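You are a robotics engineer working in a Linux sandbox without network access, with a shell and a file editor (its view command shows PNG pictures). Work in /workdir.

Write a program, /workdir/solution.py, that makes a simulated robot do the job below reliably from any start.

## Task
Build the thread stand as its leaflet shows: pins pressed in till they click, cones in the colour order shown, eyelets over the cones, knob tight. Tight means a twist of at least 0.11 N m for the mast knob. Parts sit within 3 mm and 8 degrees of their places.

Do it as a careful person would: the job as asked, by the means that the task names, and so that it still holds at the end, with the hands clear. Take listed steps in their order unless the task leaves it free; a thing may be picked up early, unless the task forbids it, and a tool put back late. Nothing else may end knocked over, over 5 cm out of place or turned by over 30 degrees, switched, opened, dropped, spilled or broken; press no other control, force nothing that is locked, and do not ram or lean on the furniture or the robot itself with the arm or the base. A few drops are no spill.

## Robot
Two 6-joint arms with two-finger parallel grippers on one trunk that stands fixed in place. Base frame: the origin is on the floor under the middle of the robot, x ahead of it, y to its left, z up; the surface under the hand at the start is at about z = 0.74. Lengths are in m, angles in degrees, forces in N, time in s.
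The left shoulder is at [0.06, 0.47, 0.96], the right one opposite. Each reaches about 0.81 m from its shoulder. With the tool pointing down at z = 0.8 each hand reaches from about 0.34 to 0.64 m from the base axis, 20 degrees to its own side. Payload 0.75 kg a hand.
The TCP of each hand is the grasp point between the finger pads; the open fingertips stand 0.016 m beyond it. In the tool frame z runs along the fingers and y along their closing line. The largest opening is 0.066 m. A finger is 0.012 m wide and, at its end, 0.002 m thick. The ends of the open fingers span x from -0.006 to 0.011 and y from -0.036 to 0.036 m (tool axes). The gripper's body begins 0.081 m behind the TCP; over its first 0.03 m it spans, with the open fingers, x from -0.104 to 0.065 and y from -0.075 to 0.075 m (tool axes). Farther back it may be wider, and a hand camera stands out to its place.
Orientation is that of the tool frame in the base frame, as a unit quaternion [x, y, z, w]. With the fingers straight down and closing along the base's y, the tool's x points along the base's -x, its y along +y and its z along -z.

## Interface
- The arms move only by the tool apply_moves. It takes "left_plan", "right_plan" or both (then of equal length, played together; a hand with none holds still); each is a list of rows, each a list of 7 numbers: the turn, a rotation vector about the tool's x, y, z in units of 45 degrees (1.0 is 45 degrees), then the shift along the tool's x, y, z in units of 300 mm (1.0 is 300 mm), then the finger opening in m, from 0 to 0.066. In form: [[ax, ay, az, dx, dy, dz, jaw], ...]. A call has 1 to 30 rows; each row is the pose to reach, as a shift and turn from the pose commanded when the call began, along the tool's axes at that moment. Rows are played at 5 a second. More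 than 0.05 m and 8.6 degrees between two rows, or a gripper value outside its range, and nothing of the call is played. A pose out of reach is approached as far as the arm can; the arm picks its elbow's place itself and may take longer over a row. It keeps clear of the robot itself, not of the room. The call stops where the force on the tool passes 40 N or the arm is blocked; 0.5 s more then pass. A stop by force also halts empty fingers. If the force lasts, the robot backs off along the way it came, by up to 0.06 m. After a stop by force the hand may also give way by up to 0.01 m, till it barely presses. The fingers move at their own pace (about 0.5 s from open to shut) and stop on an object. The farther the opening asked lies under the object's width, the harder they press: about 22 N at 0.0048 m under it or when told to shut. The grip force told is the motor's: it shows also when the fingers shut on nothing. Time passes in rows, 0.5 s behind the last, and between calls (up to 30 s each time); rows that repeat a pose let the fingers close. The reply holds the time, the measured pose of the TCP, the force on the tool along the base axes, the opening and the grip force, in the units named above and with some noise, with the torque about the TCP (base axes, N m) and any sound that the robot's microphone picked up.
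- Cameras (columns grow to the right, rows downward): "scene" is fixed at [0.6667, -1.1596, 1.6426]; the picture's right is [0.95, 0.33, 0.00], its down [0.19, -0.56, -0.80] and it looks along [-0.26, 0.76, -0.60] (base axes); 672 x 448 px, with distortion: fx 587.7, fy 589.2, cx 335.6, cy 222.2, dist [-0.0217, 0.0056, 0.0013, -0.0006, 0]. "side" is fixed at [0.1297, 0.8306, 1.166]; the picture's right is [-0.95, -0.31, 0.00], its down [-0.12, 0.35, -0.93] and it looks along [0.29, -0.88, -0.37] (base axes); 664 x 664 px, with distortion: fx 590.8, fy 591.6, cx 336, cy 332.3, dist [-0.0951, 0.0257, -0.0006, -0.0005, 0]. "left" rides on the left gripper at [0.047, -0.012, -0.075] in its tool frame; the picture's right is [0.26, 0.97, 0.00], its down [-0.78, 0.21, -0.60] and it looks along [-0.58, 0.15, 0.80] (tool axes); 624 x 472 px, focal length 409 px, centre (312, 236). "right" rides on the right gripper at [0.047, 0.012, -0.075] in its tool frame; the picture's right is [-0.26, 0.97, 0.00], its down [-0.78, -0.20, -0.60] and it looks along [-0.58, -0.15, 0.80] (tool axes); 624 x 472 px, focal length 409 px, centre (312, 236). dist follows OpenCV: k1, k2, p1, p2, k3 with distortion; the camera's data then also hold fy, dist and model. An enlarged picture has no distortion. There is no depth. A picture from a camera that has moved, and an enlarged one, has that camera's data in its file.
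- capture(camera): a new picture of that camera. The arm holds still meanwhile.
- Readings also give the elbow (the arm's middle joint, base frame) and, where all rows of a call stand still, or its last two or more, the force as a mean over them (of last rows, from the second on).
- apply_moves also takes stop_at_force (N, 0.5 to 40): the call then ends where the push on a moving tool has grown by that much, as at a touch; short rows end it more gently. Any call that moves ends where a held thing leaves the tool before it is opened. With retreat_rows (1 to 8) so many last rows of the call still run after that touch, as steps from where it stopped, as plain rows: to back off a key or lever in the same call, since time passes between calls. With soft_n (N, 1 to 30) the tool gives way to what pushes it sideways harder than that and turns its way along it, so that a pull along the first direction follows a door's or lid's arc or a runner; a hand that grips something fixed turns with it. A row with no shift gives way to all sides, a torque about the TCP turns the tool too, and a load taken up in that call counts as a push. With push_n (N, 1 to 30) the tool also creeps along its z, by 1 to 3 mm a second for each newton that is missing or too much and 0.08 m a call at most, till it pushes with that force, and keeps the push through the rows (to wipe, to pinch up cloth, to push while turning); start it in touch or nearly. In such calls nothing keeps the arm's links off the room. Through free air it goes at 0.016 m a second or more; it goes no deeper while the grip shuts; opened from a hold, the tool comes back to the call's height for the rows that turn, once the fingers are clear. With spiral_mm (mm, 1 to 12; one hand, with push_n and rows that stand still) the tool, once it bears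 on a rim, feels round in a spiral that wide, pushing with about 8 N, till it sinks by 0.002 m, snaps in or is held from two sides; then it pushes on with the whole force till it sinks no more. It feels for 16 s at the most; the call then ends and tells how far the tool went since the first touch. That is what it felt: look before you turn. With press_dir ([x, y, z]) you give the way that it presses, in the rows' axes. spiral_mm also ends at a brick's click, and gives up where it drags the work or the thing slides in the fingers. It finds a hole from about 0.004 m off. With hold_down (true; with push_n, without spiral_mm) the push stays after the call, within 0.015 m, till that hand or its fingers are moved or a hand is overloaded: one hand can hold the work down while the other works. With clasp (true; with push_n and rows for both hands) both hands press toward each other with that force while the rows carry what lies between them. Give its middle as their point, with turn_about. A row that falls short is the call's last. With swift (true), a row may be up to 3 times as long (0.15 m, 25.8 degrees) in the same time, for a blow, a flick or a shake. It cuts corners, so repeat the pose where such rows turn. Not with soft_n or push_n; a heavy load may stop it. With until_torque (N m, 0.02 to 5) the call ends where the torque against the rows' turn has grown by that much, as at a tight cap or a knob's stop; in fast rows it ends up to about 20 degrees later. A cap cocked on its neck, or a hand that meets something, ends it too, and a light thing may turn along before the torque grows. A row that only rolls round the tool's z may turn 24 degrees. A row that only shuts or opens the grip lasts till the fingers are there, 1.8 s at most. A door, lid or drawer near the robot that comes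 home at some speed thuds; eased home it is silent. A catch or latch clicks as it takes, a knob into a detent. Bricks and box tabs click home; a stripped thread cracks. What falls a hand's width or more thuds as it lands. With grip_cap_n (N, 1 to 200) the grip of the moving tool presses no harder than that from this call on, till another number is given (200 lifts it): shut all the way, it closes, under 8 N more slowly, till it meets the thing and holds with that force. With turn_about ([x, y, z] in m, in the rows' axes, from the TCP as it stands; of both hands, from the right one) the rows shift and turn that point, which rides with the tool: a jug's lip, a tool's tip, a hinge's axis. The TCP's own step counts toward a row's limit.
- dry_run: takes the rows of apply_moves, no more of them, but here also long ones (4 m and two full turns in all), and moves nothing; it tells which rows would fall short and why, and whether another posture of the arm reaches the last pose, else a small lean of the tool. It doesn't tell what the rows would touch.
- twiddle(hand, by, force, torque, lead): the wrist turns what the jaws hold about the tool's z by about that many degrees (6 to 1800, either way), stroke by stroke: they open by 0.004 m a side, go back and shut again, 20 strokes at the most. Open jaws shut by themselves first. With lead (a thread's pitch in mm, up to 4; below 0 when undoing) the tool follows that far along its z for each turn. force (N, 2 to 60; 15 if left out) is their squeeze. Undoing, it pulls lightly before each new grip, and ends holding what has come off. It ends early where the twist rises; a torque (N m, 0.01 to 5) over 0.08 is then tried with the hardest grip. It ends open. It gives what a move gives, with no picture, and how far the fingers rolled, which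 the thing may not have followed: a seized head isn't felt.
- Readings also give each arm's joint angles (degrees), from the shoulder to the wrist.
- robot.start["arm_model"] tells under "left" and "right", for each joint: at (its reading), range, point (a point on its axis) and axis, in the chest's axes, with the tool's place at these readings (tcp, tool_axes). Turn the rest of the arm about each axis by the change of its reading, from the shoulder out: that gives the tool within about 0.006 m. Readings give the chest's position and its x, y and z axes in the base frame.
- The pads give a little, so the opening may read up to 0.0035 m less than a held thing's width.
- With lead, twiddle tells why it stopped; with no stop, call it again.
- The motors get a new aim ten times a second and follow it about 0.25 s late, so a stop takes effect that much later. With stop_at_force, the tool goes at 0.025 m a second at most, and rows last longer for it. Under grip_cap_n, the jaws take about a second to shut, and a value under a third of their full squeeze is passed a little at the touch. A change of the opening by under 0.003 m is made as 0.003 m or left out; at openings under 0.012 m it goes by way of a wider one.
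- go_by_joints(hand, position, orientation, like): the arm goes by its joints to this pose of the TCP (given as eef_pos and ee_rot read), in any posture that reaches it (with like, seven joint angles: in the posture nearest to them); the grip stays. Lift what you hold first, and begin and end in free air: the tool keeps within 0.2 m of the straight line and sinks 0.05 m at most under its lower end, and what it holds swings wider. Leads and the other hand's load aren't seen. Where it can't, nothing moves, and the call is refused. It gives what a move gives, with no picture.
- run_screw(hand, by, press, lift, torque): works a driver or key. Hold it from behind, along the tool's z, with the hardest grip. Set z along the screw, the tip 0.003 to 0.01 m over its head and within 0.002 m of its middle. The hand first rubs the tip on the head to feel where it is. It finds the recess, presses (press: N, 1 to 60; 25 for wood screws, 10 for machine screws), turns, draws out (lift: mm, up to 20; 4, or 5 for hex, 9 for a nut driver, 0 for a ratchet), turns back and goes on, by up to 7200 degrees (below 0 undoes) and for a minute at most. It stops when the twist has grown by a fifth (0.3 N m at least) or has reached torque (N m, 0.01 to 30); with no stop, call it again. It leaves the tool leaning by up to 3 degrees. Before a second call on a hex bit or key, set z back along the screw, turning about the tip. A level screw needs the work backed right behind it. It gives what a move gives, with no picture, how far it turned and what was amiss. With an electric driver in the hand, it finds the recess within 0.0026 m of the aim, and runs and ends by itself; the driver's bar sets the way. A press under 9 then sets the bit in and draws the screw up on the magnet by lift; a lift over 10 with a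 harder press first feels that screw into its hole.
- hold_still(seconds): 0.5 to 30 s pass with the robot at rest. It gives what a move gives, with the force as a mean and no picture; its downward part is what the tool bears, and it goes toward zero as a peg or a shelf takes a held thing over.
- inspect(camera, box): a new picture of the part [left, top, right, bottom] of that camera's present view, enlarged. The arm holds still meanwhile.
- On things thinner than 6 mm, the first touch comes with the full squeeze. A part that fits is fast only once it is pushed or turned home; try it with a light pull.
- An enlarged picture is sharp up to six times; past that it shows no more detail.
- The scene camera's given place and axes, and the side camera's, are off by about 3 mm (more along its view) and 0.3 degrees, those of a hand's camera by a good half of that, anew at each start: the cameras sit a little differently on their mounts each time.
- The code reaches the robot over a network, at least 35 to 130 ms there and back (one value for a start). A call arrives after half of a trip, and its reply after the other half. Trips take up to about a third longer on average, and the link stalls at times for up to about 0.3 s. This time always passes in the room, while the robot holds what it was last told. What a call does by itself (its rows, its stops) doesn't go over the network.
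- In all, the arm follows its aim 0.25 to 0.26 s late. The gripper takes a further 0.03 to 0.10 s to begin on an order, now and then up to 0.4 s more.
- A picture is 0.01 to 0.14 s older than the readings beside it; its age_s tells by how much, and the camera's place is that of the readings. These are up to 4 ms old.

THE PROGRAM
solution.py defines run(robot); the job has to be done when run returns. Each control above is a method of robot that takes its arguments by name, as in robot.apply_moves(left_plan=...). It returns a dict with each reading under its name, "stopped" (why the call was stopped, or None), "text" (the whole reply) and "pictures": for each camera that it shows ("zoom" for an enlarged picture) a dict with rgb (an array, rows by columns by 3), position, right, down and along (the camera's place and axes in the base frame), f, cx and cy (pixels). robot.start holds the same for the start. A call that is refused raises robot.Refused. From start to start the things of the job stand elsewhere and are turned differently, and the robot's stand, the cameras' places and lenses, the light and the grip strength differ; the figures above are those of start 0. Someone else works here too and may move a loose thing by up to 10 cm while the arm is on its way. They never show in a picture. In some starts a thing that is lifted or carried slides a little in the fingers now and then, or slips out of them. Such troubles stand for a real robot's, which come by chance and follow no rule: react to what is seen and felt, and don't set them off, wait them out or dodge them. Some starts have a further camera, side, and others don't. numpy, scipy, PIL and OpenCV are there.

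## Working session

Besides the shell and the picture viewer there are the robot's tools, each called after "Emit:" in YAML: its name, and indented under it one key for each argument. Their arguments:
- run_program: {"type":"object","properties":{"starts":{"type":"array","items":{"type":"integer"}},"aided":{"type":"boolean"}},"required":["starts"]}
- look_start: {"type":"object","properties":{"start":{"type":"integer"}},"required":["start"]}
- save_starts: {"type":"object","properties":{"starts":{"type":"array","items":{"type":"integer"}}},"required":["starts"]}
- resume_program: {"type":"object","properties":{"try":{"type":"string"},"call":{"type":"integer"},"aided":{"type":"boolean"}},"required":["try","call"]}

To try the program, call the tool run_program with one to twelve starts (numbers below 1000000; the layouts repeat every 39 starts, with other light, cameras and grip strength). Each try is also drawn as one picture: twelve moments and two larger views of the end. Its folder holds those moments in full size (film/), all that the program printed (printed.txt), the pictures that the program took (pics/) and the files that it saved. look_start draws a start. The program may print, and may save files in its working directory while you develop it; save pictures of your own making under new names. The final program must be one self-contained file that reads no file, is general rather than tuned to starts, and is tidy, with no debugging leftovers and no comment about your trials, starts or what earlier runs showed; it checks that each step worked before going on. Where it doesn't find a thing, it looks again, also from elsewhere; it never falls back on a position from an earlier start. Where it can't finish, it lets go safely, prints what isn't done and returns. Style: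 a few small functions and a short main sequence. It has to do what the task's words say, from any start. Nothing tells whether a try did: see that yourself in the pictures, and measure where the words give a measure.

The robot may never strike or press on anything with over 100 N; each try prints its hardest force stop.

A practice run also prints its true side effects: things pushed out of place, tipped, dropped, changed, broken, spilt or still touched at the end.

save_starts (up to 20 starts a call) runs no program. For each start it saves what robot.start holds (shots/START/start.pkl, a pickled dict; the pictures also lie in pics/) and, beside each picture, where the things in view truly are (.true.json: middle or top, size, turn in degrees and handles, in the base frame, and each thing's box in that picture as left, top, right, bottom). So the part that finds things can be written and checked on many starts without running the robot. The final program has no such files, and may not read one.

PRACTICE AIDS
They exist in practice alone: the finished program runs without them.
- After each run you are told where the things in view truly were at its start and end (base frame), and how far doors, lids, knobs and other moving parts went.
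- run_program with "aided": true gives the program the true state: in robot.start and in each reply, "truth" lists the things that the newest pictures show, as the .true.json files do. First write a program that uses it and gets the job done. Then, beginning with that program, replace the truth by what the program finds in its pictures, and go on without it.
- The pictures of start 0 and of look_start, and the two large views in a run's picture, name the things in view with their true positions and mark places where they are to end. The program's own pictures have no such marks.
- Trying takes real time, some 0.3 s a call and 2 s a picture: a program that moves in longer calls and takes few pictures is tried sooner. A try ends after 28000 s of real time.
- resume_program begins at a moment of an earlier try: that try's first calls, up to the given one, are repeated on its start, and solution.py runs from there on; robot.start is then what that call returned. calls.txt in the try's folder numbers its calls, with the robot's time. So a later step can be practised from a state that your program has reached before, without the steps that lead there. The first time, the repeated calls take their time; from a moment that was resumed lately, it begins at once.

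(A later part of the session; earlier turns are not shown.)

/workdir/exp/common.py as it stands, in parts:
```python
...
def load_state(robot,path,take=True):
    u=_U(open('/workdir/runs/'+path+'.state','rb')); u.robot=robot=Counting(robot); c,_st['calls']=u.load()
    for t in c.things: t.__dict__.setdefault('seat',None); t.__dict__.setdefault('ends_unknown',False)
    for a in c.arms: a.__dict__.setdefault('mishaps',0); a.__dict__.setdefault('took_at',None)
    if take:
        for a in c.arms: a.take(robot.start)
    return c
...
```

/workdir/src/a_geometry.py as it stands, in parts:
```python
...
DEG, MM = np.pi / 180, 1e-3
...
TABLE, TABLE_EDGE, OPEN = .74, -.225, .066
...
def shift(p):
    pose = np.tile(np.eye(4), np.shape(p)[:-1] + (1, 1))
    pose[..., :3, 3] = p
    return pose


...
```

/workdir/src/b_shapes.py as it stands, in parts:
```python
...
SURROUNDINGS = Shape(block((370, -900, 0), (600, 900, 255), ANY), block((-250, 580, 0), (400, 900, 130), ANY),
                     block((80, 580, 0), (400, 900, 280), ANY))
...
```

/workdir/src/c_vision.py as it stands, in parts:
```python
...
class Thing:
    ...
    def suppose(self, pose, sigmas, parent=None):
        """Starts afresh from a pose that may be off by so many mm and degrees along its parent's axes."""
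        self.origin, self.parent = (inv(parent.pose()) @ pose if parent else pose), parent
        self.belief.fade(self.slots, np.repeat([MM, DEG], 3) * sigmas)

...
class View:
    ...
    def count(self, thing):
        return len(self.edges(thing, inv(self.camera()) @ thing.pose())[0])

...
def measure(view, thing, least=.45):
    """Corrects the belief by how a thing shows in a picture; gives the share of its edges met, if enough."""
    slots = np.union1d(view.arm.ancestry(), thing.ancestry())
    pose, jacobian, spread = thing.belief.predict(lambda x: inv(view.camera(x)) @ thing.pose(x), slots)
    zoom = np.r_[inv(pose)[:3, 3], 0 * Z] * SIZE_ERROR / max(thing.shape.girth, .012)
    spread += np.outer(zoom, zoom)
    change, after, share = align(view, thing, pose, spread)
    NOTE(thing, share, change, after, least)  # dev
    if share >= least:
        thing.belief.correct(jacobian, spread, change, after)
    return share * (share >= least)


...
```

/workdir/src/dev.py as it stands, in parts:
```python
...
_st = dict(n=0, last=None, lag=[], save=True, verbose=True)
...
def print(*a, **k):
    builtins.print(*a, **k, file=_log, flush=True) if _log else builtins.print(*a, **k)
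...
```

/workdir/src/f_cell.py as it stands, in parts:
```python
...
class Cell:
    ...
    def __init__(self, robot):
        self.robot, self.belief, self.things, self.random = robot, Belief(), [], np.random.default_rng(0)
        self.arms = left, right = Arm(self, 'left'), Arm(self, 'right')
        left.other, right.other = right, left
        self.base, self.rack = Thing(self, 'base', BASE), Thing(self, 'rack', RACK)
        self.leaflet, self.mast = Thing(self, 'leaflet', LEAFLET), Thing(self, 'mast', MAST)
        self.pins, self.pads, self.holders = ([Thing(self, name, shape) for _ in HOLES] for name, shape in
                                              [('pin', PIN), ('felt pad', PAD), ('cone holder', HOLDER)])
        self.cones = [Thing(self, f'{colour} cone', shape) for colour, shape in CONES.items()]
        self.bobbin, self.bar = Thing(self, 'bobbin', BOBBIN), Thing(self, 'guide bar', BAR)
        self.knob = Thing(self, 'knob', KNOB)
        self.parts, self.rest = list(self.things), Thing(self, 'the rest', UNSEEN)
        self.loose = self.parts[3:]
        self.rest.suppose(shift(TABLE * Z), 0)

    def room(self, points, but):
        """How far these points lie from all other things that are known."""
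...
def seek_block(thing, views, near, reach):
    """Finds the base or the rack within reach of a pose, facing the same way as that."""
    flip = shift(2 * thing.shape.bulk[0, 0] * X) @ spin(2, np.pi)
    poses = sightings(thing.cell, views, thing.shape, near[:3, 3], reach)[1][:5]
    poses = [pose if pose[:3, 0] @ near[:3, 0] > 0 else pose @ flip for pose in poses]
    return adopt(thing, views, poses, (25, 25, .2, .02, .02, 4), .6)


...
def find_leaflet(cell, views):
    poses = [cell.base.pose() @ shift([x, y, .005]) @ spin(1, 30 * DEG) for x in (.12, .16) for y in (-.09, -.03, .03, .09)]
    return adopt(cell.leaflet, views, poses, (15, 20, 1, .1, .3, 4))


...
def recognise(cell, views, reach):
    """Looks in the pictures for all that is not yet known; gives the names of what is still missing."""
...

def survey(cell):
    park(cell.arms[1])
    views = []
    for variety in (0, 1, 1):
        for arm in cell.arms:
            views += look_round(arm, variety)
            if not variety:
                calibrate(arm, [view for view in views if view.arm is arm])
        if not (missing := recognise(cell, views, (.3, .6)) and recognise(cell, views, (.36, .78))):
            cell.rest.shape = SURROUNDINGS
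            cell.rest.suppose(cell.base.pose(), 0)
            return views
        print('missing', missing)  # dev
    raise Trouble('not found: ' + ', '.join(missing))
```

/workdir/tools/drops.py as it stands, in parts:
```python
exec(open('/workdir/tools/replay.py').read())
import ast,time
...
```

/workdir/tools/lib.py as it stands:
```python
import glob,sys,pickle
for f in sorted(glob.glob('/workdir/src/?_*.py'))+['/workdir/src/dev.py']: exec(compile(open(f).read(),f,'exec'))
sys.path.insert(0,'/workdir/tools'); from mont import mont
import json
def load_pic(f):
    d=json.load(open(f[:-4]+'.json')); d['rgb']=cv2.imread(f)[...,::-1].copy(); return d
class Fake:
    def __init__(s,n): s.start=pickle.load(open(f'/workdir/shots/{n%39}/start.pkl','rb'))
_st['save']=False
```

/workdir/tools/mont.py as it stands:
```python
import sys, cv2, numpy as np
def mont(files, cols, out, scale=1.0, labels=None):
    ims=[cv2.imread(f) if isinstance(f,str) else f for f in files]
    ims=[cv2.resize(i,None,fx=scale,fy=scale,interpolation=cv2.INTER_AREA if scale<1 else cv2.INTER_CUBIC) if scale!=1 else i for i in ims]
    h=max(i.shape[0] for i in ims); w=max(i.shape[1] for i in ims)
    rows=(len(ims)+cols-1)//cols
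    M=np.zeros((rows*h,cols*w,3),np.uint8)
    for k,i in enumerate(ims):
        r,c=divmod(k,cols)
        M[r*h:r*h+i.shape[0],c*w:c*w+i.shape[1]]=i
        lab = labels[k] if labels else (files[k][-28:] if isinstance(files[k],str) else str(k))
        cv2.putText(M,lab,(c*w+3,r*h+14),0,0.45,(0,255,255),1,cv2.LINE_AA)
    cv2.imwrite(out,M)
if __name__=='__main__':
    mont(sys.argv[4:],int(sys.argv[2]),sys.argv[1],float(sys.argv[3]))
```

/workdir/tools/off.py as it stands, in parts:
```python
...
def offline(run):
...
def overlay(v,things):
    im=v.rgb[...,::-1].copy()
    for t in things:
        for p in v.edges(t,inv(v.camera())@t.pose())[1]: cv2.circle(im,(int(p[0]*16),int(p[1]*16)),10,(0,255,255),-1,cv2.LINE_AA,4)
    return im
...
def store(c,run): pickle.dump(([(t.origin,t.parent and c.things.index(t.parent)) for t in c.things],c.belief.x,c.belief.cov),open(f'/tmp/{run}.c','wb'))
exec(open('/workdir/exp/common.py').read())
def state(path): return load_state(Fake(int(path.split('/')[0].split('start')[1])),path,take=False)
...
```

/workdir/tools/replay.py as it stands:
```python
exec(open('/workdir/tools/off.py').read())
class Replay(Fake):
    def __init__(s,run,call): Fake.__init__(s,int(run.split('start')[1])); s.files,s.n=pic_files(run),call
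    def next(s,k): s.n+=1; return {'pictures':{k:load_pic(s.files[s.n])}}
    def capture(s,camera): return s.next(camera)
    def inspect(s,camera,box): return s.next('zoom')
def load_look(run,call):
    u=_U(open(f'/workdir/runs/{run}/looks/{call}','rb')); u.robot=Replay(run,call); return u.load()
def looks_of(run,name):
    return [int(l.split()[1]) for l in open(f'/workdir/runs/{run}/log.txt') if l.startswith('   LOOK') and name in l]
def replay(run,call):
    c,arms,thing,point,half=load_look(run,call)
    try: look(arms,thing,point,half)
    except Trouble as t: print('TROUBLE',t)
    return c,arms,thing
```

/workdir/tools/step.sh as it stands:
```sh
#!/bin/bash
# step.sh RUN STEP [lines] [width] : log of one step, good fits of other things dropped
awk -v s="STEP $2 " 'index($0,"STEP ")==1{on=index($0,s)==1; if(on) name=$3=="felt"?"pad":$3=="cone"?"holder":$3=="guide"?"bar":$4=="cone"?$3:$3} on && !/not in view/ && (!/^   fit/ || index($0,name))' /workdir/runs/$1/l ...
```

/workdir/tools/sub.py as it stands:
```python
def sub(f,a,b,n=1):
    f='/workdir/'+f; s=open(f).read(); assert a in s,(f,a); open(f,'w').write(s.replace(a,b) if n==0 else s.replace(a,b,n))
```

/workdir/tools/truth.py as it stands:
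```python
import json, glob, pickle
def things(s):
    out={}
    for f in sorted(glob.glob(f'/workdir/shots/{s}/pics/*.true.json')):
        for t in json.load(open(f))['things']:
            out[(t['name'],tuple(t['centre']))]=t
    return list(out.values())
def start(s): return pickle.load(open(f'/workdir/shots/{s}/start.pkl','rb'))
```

```bash
cd /workdir; cat > /tmp/a.py <<'E'
exec(open('/workdir/tools/off.py').read())
_st.update(verbose=False,adopt=False)
run=sys.argv[1]
c=offline(run); x0,cov0=c.belief.x.copy(),c.belief.cov.copy()
def line(tag):
    b=c.belief; a=c.arms[1]; return f"{tag} {(b.x[a.offset_slots][1:3]/DEG).round(1)} {(b.x[a.root_slots][3]/DEG).round(2)}"
for seed in range(1,11):
    c.random=np.random.default_rng(seed); c.belief.x,c.belief.cov=x0.copy(),cov0.copy()
    for t in c.parts: t.suppose(shift(-Z),0)
    seek_block(c.base, c.views, shift(.47 * X), (.2, .25)); o=line('base')
    find_leaflet(c,c.views); print(run,seed,o,line('leaflet'),flush=True)
E
export OMP_NUM_THREADS=1 OPENBLAS_NUM_THREADS=1; timeout 400 python /tmp/a.py 054_start73 > /tmp/1.txt & timeout 400 python /tmp/a.py 054_start67 > /tmp/2.txt; wait; cat /tmp/1.txt /tmp/2.txt
```

```text
054_start73 1 base [0.5 0.3] 0.36 leaflet [0.2 0.3] 0.03
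054_start73 2 base [-1.6  2.2] -0.27 leaflet [-2.4  2.3] -0.51
054_start73 3 base [-0.2  0.7] 0.05 leaflet [-0.5  1.1] 0.22
054_start73 4 base [-2.5  2.1] -0.6 leaflet [-2.4  3.1] -0.9
054_start73 5 base [ 0.3 -0.7] -0.8 leaflet [-1.2  0.6] -0.72
054_start73 6 base [-0.5  1.1] -0.46 leaflet [-1.3  1.8] -0.79
054_start73 7 base [-0.2  0.7] 0.06 leaflet [-0.8  1. ] 0.19
054_start73 8 base [-0.7  1.2] -0.48 leaflet [-0.7  1.2] -0.58
054_start73 9 base [-2.5  2.1] -0.62 leaflet [-2.3  3.1] -0.92
054_start73 10 base [-1.6  2.3] -0.23 leaflet [-2.7  3.6] -0.33
054_start67 1 base [0.1 0.4] -0.04 leaflet [-0.3  0.9] 0.08
054_start67 2 base [-2.8  3. ] -0.96 leaflet [-3.4  3. ] -0.94
054_start67 3 base [0.1 0.7] -0.09 leaflet [0.4 0.6] -0.02
054_start67 4 base [0.  0.5] -0.02 leaflet [-0.4  1. ] 0.13
054_start67 5 base [-0.   0.6] -0.02 leaflet [-0.3  1. ] 0.1
054_start67 6 base [-0.2  0.7] -0.05 leaflet [0.4 0.4] 0.0
054_start67 7 base [-3.1  3.1] -1.11 leaflet [-3.6  3.3] -1.05
054_start67 8 base [0.1 0.4] -0.03 leaflet [-0.2  0.8] 0.06
054_start67 9 base [-0.1  0.6] -0.06 leaflet [0.3 0.4] 0.01
054_start67 10 base [0.1 0.5] -0.03 leaflet [-0.3  0.9] 0.07
```

```bash
cd /workdir; cat > /tmp/a.py <<'E'
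exec(open('/workdir/tools/off.py').read())
_st.update(verbose=False,adopt=True)
run=sys.argv[1]
c=offline(run); c.random=np.random.default_rng(int(sys.argv[2]))
_m=measure; rec=[]
def measure(v,t,least):
    r=_m(v,t,least); b=c.belief; a=c.arms[1]
    rec.append((c.views.index(v),v.arm.side[0],round(r,2),v.count(t),(b.x[a.offset_slots]/DEG).round(1),(b.x[a.root_slots][3]/DEG).round(2),overlay(v,[t]),t.origin)); return r
seek_block(c.base, c.views, shift(.47 * X), (.2, .25))
k=0
for r in rec:
    if r[-1] is c.base.origin: print(r[:6]); cv2.imwrite(f'/tmp/o{k}.jpg',r[6]); k+=1
print([(i,v.count(c.base)) for i,v in enumerate(c.views)])
E
rm -f /tmp/o?.jpg; python /tmp/a.py 054_start67 2;  python tools/mont.py view/a.jpg 4 0.7 /tmp/o?.jpg
```

```text
   adopt base [(1.72, [535, 71]), (2.29, [535, 70]), (1.69, [536, 70]), (0.46, [546, 84]), (2.18, [537, 70])]
(10, 'r', np.float64(0.74), 299, array([ 0.1, -0. ,  0.3, -3.3,  1.5,  1.2]), np.float64(-0.1))
(0, 'l', np.float64(0.91), 292, array([ 1.6,  0.1,  0.2, -3.4,  1.4,  3. ]), np.float64(-0.14))
(1, 'l', np.float64(0.86), 219, array([ 2.2,  0.2,  0.1, -3.4,  1.2,  4.8]), np.float64(-0.17))
(9, 'r', np.float64(0.85), 163, array([ 1.6, -1.7,  2.4, -2.6,  1.1,  5.3]), np.float64(-0.39))
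(5, 'l', np.float64(0.87), 196, array([ 1.6, -1.7,  2.3, -2.6,  1.1,  5.3]), np.float64(-0.39))
(3, 'l', np.float64(0.9), 187, array([ 1.6, -1.7,  2.4, -2.6,  1.1,  5.3]), np.float64(-0.39))
(12, 'r', np.float64(0.88), 155, array([ 1.1, -2.3,  2.8, -2.4,  0.9,  4.7]), np.float64(-0.72))
(4, 'l', np.float64(0.79), 136, array([ 1.1, -2.3,  2.8, -2.4,  0.9,  4.7]), np.float64(-0.72))
(14, 'r', np.float64(0.89), 75, array([ 0.7, -2.8,  3. , -2. ,  0.7,  4.4]), np.float64(-0.96))
[(0, 292), (1, 219), (2, 58), (3, 187), (4, 136), (5, 196), (6, 0), (7, 0), (8, 0), (9, 163), (10, 299), (11, 107), (12, 155), (13, 70), (14, 75), (15, 0), (16, 0), (17, 0)]
```

View /workdir/view/a.jpg

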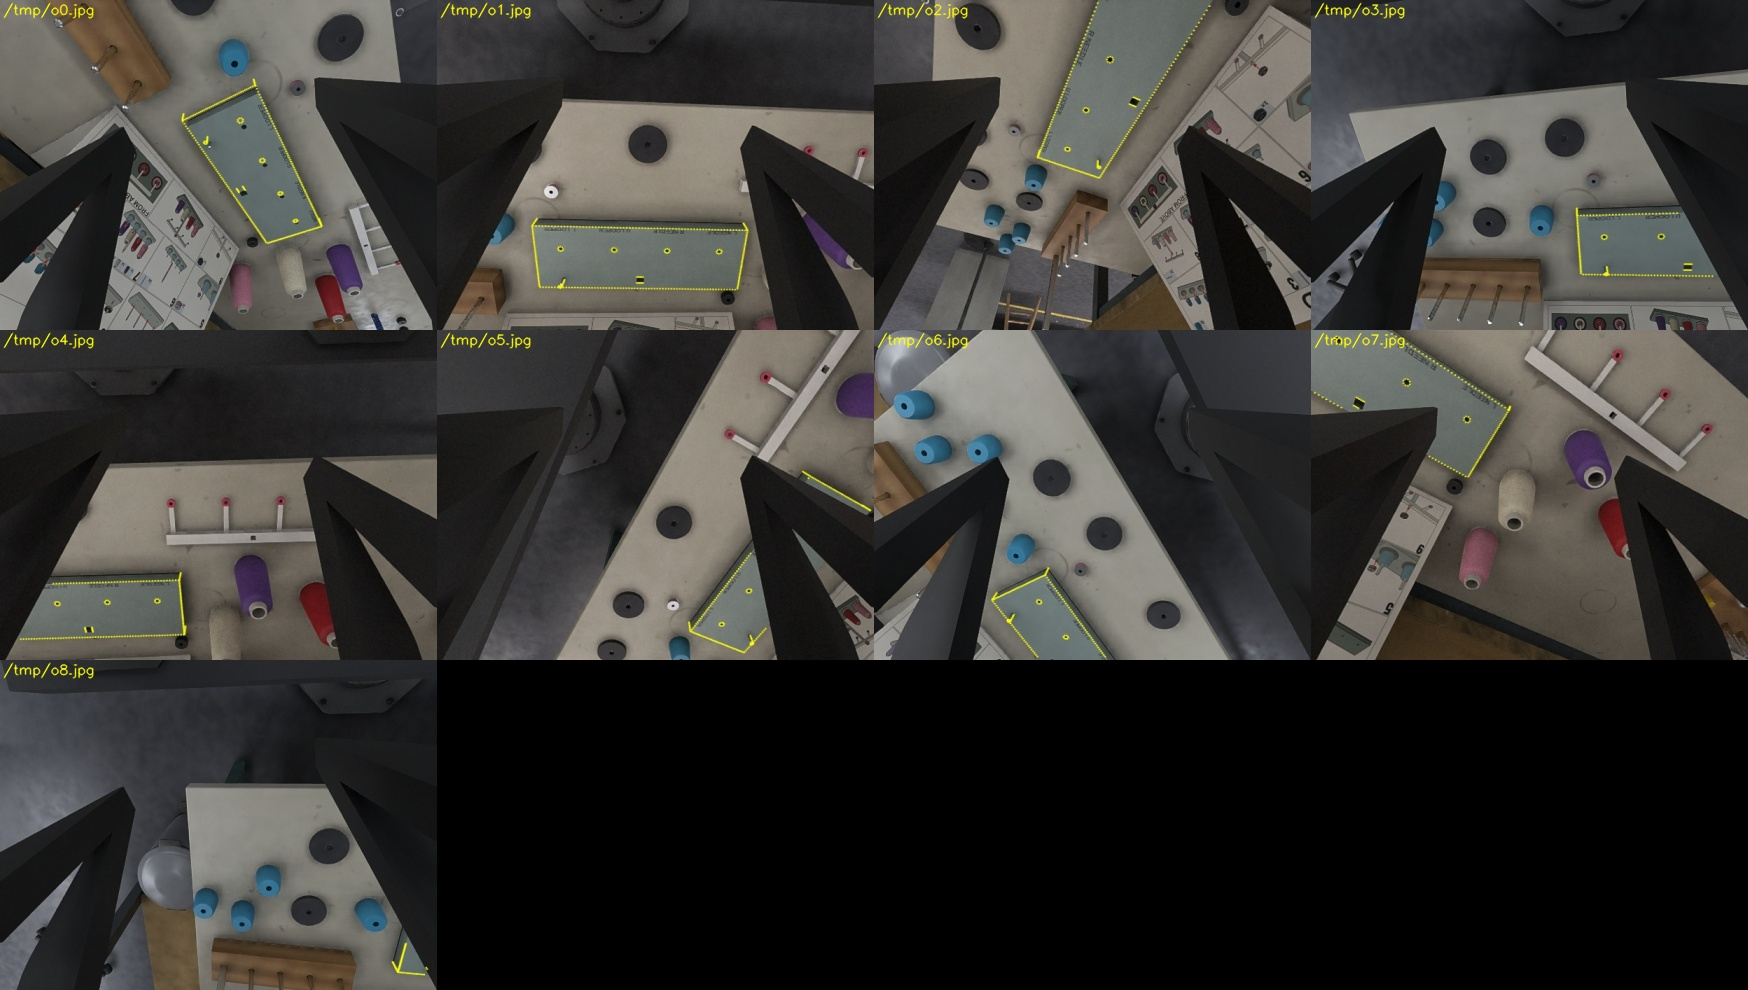

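```bash
cd /workdir; python - <<'E'
exec(open('tools/sub.py').read())
sub('src/c_vision.py',"""    spread += np.outer(zoom, zoom)
""","""    spread += np.outer(zoom, zoom) + np.diag(thing.cell.caution ** 2)
""")
sub('src/f_cell.py',"""        self.rest.suppose(shift(TABLE * Z), 0)
""","""        self.rest.suppose(shift(TABLE * Z), 0)
        self.caution = np.repeat([2 * MM, .5 * DEG], 3)
""")
sub('src/f_cell.py','''def survey(cell):
''','''def refine(cell, views):
    """Measures all things once more, now without the caution that keeps an early misfit from misleading the belief."""
    cell.caution = 0 * cell.caution
    for thing in cell.pads + cell.holders + [cell.bar, cell.base, cell.rack, cell.leaflet, cell.knob, cell.bobbin, *cell.cones, cell.mast]:
        for view in sorted(views, key=lambda view: -view.count(thing))[:9]:
            measure(view, thing, .6)


def survey(cell):
''')
sub('src/f_cell.py',"""            cell.rest.shape = SURROUNDINGS
""","""            refine(cell, views)
            cell.rest.shape = SURROUNDINGS
""")
sub('exp/common.py',"    if take:\n","    c.__dict__.setdefault('caution',np.zeros(6))\n    if take:\n")
sub('tools/replay.py',"return u.load()","r=u.load(); r[0].__dict__.setdefault('caution',np.zeros(6)); return r")
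E
cat > /tmp/a.py <<'E'
exec(open('/workdir/tools/off.py').read())
_st.update(verbose=False,adopt=False)
import re
def line(c):
    b=c.belief; return re.sub(' +',' ',' | '.join(f"{(b.x[a.offset_slots]/DEG).round(1)} {(b.x[a.root_slots][3:5]/DEG).round(2)}" for a in c.arms))
for arg in sys.argv[1:]:
    run,seeds=arg.split(':'); print(run,'final',line(state(run+'/s18')),flush=True)
    for seed in seeds.split(','):
        t0=time.time(); c=offline(run); c.random=np.random.default_rng(int(seed)); m=recognise(c,c.views,(.3,.6)); print('  ',seed,'soft ',line(c),m); t1=time.time()
        if not m: refine(c,c.views); print('  ',seed,'hard ',line(c),round(t1-t0),round(time.time()-t1),flush=True)
E
export OMP_NUM_THREADS=1 OPENBLAS_NUM_THREADS=1; timeout 560 python /tmp/a.py 054_start73:2,4,5,9,10 054_start70:1 054_start41:1 > /tmp/1.txt & timeout 560 python /tmp/a.py 054_start67:1,2,7 054_start72:1 054_start74:1 054_start68:1 054_start52:1 > /tmp/2.txt; wait; cat /tmp/1.txt /tmp/2.txt
```

```text
054_start73 final [ 0.6 -0.9 -0.3 -1.8 2.4 0.4] [-0.08 0.88] | [ 0.2 -1.6 2.7 2.6 -2.4 0.8] [-0.12 -0.57]
   2 soft  [ 1.2 -0.8 0.2 -1.8 2. 0.6] [-0.41 0.78] | [ 0.1 -0. 0.3 2.4 -2. 0.4] [-0.22 0.01] []
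   2 hard  [ 1.2 -1.2 0.7 -1.8 2.3 0.7] [-0.11 0.85] | [-0.1 -0.3 0.4 2.5 -2. 0.2] [-0.09 0.01] 91 13
   4 soft  [ 1.2 -0.9 0.3 -1.8 2. 0.6] [-0.43 0.77] | [ 0.2 0.1 0.2 2.4 -2.1 0.4] [-0.13 0.02] []
   4 hard  [ 1.2 -1.2 0.7 -1.8 2.3 0.7] [-0.11 0.85] | [-0.1 -0.2 0.4 2.5 -2. 0.2] [-0.07 0. ] 86 11
   5 soft  [ 1.2 -0.9 0.2 -1.8 2. 0.6] [-0.42 0.76] | [ 0.2 -0.1 0.4 2.4 -2. 0.5] [-0.24 0.03] []
   5 hard  [ 1.2 -1.2 0.7 -1.8 2.3 0.6] [-0.11 0.86] | [-0.1 -0.3 0.5 2.5 -2. 0.2] [-0.08 0.01] 80 13
   9 soft  [ 1.2 -1.4 0.6 -1.8 2. 0.6] [-0.48 0.74] | [ 0.3 0.1 0.2 2.4 -2. 0.4] [-0.13 0.05] ['guide bar']
   10 soft  [ 1.1 -0.9 0.2 -1.8 2. 0.6] [-0.41 0.76] | [ 0.2 -0.2 0.4 2.4 -2.1 0.5] [-0.23 0.04] []
   10 hard  [ 1.2 -1.2 0.7 -1.8 2.3 0.7] [-0.11 0.85] | [-0.1 -0.3 0.4 2.5 -2. 0.2] [-0.09 0.02] 70 14
054_start70 final [ 0.2 -0.5 -0.3 -0.7 -0.7 -1.8] [-0.08 0.47] | [ 0.3 0.5 0.3 -1.2 -0.6 2.3] [-0.06 -0.52]
   1 soft  [ 0.3 -0.7 0.3 -0.8 -1. -1.6] [-0.26 0.53] | [ 0.6 0.6 0.1 -1.3 -0.7 2.4] [-0.32 -0.34] []
   1 hard  [ 0.3 -0.7 0.4 -0.8 -0.8 -1.6] [0.06 0.58] | [ 0.4 0.5 -0.2 -1.2 -0.7 2.3] [-0.16 -0.54] 81 17
054_start41 final [ 0.6 -0.6 -0.2 -1.8 1.6 0.7] [0.03 0.73] | [-0.9 -0.1 -0.5 3. 1.2 -0.8] [0.18 0.38]
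054_start67 final [ 0.1 -0.3 0.1 -2.5 -0.6 2.3] [-0.09 -0.07] | [ 0.3 -0.6 0.8 -2.1 1.6 3.4] [-0.23 -0.03]
   1 soft  [ 0.4 -0.4 0.5 -2.5 -0.8 2.1] [-0.25 0.23] | [ 0.6 0.4 0.2 -2.3 1.3 3.2] [-0.27 0.26] []
   1 hard  [ 0.3 -0.1 0.3 -2.5 -0.6 2.1] [-0.07 -0.03] | [ 0.3 -0.2 0.3 -2.2 1.8 3.1] [-0.26 0.44] 84 12
   2 soft  [ 0.4 -0.3 0.4 -2.5 -0.8 2.1] [-0.27 0.17] | [ 0.6 0.4 0.1 -2.3 1.4 3.2] [-0.28 0.26] []
   2 hard  [ 0.3 -0.1 0.3 -2.5 -0.6 2.1] [-0.08 -0.04] | [ 0.3 -0.2 0.3 -2.2 1.8 3.1] [-0.26 0.43] 79 15
   7 soft  [ 0.4 -0.5 0.5 -2.5 -0.8 2.1] [-0.25 0.23] | [ 0.7 0.2 0.3 -2.3 1.3 3.3] [-0.34 0.29] []
   7 hard  [ 0.3 -0.1 0.2 -2.5 -0.6 2.1] [-0.07 -0.03] | [ 0.3 -0.2 0.3 -2.2 1.8 3.1] [-0.27 0.45] 69 13
054_start72 final [-1.3 -0.5 0.1 1.1 -2.4 1.2] [0.03 0.22] | [-0.4 0.6 -0.2 -1.6 1.7 0.1] [-0.26 -0.33]
   1 soft  [-1.1 -0.6 0.2 0.9 -2.6 1.4] [-0.19 0.34] | [-0.1 0.9 -0.2 -1.7 1.5 0.5] [-0.49 -0.08] []
   1 hard  [-1.2 -0.6 0.8 1.1 -2.5 1.3] [0.1 0.26] | [-0.3 0.7 -0.6 -1.7 1.7 0.4] [-0.31 -0.3 ] 76 11
054_start74 final [ 0.5 -0.3 0. -1.9 0.2 -0.6] [-0.18 -0.01] | [-0. -0.3 0.5 0.2 -0.3 0.2] [-0.26 0.1 ]
   1 soft  [ 0.5 -0.5 0.4 -1.9 0.1 -0.6] [-0.3 0.32] | [ 0.4 0.1 0.3 -0. -0.3 0.5] [-0.26 0.27] []
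   1 hard  [ 0.6 -0.4 0.9 -2. 0.2 -0.6] [-0.09 0.09] | [ 0.1 -0.2 0.5 0.1 -0.3 0.3] [-0.37 0.16] 75 13
054_start68 final [ 0.4 -0.6 0.2 -1.7 -0.2 -3.2] [-0.05 0.49] | [-0.3 -0.3 -0.6 0.6 1.4 -0.2] [-0.07 0.52]
   1 soft  [ 0.5 -0.4 0.3 -1.7 -0.5 -3. ] [-0.33 0.52] | [-0.1 0.5 -0.2 0.6 0.8 -0.2] [-0.1 0.41] []
   1 hard  [ 0.4 -0.5 1.5 -1.7 -0.3 -3. ] [-0.11 0.34] | [-0.3 -0.4 -0.8 0.6 1.3 -0.3] [-0.24 0.52] 88 15
054_start52 final [ 0.2 0.1 -0.2 1.4 2.3 2. ] [ 0.16 -0.09] | [ 0.2 -0. -0.2 1.4 -0.6 -4.1] [ 0.01 -0.05]
```

```bash
cd /workdir; grep -n "caution" src/*.py | cut -c1-150; for s in 41:8 52:5 66:7 67:8; do echo "== $s"; bash tools/step.sh 054_start${s%:*} ${s#*:} 3000 150 | grep -v '^ fit' | grep -B9 -A4 "Trying" | head -42; done
```

```text
src/c_vision.py:228:    spread += np.outer(zoom, zoom) + np.diag(thing.cell.caution ** 2)
src/f_cell.py:22:        self.caution = np.repeat([2 * MM, .5 * DEG], 3)
src/f_cell.py:156:    """Measures all things once more, now without the caution that keeps an early misfit from misleading the belief."""
src/f_cell.py:157:    cell.caution = 0 * cell.caution
== 41:8
528.1 r lower 2.7 p [437. 62. 860.1] err [0.5 0.9 2.7] [0.2 -0.1 0.] F [-1.2 -0.1 4.6] gap 0.051 3.2 
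529.0 r lower 2.6 p [437. 62.2 860.] err [0.5 1.1 2.6] [0.3 -0.2 0.] F [0.2 0.9 6.5] gap 0.051 2.8 
 LOOK 309 pad
 locate base [0.73 0.58 0. 0.56] own [-30.9 -29.7 -0.5 0. -0. -0.9]
 locate base [0.73 0.58 0. 0.56] own [-30.9 -29.7 -0.5 0. -0. -0.9]
 locate base [0.73 0.57 0. 0.52] own [-30.8 -29.7 -0.5 0. -0. -0.9]
 locate pad [0. 0. 0. 0.] own [-1.3 0.1 -0.6 -0.4 -0.1 -1.9]
 locate pad [0. 0. 0. 0.] own [-1.3 0.1 -0.6 -0.4 -0.1 -1.9]
 locate pad [0. 0. 0. 0.] own [-1.3 0.1 -0.6 -0.4 -0.1 -1.9]
Trying again: the pad is not where it was thought to be.
529.0 r MISHAP pad p [436.8 62.3 860.2] F [0.2 0.9 6.5] gap 0.051 2.8 
 believed [439. 66. 841.] text: time_s: 529.0 left_eef_pos: [0.3996, 0.1212, 0.8348] left_ee_rot: [0.439, 0.749, -0.245, 0.433] left_contact_force: [-
 truth [('pad', [0.442, -0.022, 0.766], [0.058, 0.055, 0.008], 171.0), ('felt pad', [0.442, 0.064, 0.846], [0.058, 0.055, 0.008], 9.0), ('felt pad', [
STATE mishap989 call 314
--
 locate base [0.57 0.63 0. 0.63] own [-30.8 -44.1 -0.5 0. -0. -0.9]
 locate pad [0. 0.72 0. 0.76] own [2.5 -0.7 -0.7 1.7 -45.1 0.4]
 locate pad [0. 0.72 0. 0.8] own [2.5 -0.7 -0.7 1.6 -45. 0.5]
 locate pad [0.4 0.72 0. 0.76] own [2.3 -0.7 0. 2.5 -45.8 -1.9]
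 where pad [2.8 0.5 101.2] lean [-24.7 -32.2] yaw 52.9 own [2.5 -0.7 -0.7 1.7 -45.1 0.4]
588.3 r settle p [379.4 -19.6 853.9] err [-65.3 -93.7 -24.5] [-0.7 0.4 -0.4] F [-4.2 -6.4 0.3] gap 0.051 3.2 
590.3 r settle p [379.8 -15.3 862.6] err [-65. -89.4 -15.8] [0.3 -0.4 0.2] F [-0.8 -1.5 1.6] gap 0.051 3.5 
592.2 r settle p [379.9 -17.3 854.2] err [-64.9 -91.4 -24.2] [-0.3 0.2 -0.3] F [3.3 2.4 -0.4] gap 0.051 3.0 
594.2 r settle p [379.1 -18.1 850.3] err [-65.6 -92.1 -28.2] [-0.7 0.4 0.2] F [4. 4.6 -1.9] gap 0.051 3.5 
Trying again: the right hand does not get to its place.
594.2 r MISHAP pad p [379.1 -18.1 850.3] F [4. 4.6 -1.9] gap 0.051 3.5 
 believed [373. -27. 834.] text: time_s: 594.2 left_eef_pos: [0.3814, 0.1571, 0.8208] left_ee_rot: [0.483, 0.739, -0.253, 0.394] left_contact_force: [
 truth [('pad', [0.442, -0.022, 0.766], [0.058, 0.055, 0.008], 171.0), ('felt pad', [0.377, -0.026, 0.839], [0.058, 0.055, 0.008], 28.0), ('felt pad',
STATE mishap1047 call 346
== 52:5
STEP 5 pad cpu 108 wall 873
PLAN pad at [396. -190. 740.] right cost 0.5 tilt 33 off 0 goal [0. 0. 18.]
 LOOK 214 pad
 locate base [0.85 0.72] own [-22. -48.4 -0.1 -0. -0.1 -0.8]
 locate pad [0.88 0.88] own [0.8 0.2 -0.4 0.2 0.1 -1.6]
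356.0 r settle p [395.8 -188.2 771.8] err [1. -1.5 0.2] [-0.1 0.1 -0.1] F [-3.2 -4.6 3.2] gap 0.066 0.1 
357.7 r settle p [394.6 -186.6 771.5] err [-0.1 0.1 -0.1] [0.2 -0.1 -0.2] F [-2.1 -3.8 2.8] gap 0.066 0.1 
359.1 r lower 0.4 p [394.5 -186.3 759.5] err [-0.2 0.4 0.4] [0.1 -0.1 0.3] F [-3.1 -4.1 2.7] gap 0.066 0.0 
363.9 r gripped p [395.1 -185.6 758.7] F [-2.61 -3.71 1.82] gap 0.0 15.8 
Trying again: the pad was missed.
363.9 r MISHAP pad p [395.1 -185.6 758.7] F [-2.61 -3.71 1.82] gap 0.0 15.8 
 believed [396. -190. 740.] text: time_s: 363.9 left_eef_pos: [0.2858, 0.4646, 1.0689] left_ee_rot: [-0.017, 0.994, -0.011, -0.111] left_contact_force
 truth [('pad', [0.485, -0.25, 0.744], [0.058, 0.055, 0.008], -77.0), ('felt pad', [0.688, -0.301, 0.744], [0.058, 0.055, 0.008], -75.0), ('felt pad',
STATE mishap771 call 221
== 66:7
STEP 7 pad cpu 147 wall 1222
PLAN pad at [493. -331. 740.] right cost 1.4 tilt 48 off 0 goal [0. 0. 18.]
 LOOK 329 pad
 locate rack [0.88 0.72] own [10.1 -56.9 -0.1 -0. 0.1 -0.7]
 locate pad [0. 0.] own [0.2 -1.4 -0.1 0. 0. 0.]
 locate pad [0. 0.] own [0.2 -1.4 -0.1 0. 0. 0.]
 locate pad [0. 0.] own [0.2 -1.4 -0.1 0. 0. 0.]
Trying again: the pad is not where it was thought to be.
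538.4 r MISHAP pad p [497.8 -371.8 792.6] F [-4.2 1.3 2.1] gap 0.0639 0.1 
 believed [493. -331. 740.] text: time_s: 538.4 left_eef_pos: [0.2887, 0.4656, 1.0665] left_ee_rot: [0.001, 0.993, -0.022, -0.119] left_contact_force:
 truth [('pad', [0.492, 0.029, 0.766], [0.058, 0.055, 0.008], 117.0), ('felt pad', [0.436, -0.374, 0.744], [0.058, 0.055, 0.008], 120.0), ('felt pad',
STATE mishap1062 call 332
== 67:8
 locate pad [0.75 0.68] own [2.5 -0.3 -0.2 -0.3 0.3 -1.7]
 where pad [2.4 -0.3 -0.1] lean [0.1 0.1] yaw 0.5 own [2.4 -0.3 -0.1 -0.1 0.1 0.5]
PLAN pad at [358. -2. 739.] left cost 0.3 tilt 12 off 0 goal [0. 0. 18.]
 LOOK 399 pad
 locate pad [0.82 0.7] own [2.5 -0.8 -0.1 0.1 0.3 -2.]
662.6 l settle p [360.9 -5.5 769.7] err [1.4 -0.6 -2.] [-0.1 0. 0.] F [0.8 -1.7 1.8] gap 0.0645 0.1 
664.4 l settle p [359.4 -4.2 771.1] err [-0. 0.7 -0.6] [-0.2 -0.1 0.1] F [-0.2 -0.8 1.6] gap 0.0645 0.1 
665.6 l lower 0.0 p [360.5 -4.8 759.2] err [1.1 0. 0.] [-0. 0.2 0.2] F [-4.1 6.7 3.3] gap 0.0645 0.0 
670.3 l gripped p [361.3 -6.2 759.5] F [-2.53 4.11 1.5] gap 0.0008 0.0 
Trying again: the pad was missed.
670.3 l MISHAP pad p [361.3 -6.2 759.5] F [-2.53 4.11 1.5] gap 0.0008 0.0 
 believed [358. -3. 739.] text: time_s: 670.3 left_eef_pos: [0.3654, 0.0009, 0.7606] left_ee_rot: [0.483, 0.87, -0.036, 0.091] left_contact_force: [-3
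 truth [('pad', [0.541, 0.127, 0.766], [0.058, 0.055, 0.008], 161.0), ('felt pad', [0.52, -0.236, 0.744], [0.058, 0.055, 0.008], -92.0), ('felt pad', 
STATE mishap1133 call 406
```

```bash
cd /workdir; ls; wc -l src/*.py; ls runs | tail -30; cat build.py
```

```text
build.py
exp
pics
runs
shots
solution.py
src
src_bak1
src_bak2
start0
tools
view
  164 src/a_geometry.py
  149 src/b_shapes.py
  314 src/c_vision.py
  168 src/d_arm.py
   61 src/dev.py
   99 src/e_plan.py
  177 src/f_cell.py
  167 src/g_grasp.py
  345 src/h_handle.py
  137 src/i_job.py
 1781 total
051_start37
051_start7
052_start41
052_start45
052_start49
052_start52
052_start54
052_start56
052_start57
052_start60
052_start61
052_start63
052_start64
052_start65
053_start41
053_start49
053_start52
053_start54
054_start41
054_start52
054_start66
054_start67
054_start68
054_start69
054_start70
054_start71
054_start72
054_start73
054_start74
054_start75
import sys, glob
final = sys.argv[1] == 'final'
text = ''.join(open(f).read() for f in sorted(glob.glob('/workdir/src/?_*.py')))
if final:
    text = ''.join(l for l in text.splitlines(True) if not l.rstrip().endswith('# dev'))
else:
    text += '\n\n' + open('/workdir/src/dev.py').read()
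    for f in sys.argv[1:]:
        if f != 'dev': text += '\n\n' + open(f).read()
open('/workdir/solution.py', 'w').write(text)
compile(text, 'solution.py', 'exec'); print(len(text.splitlines()), 'lines')
```

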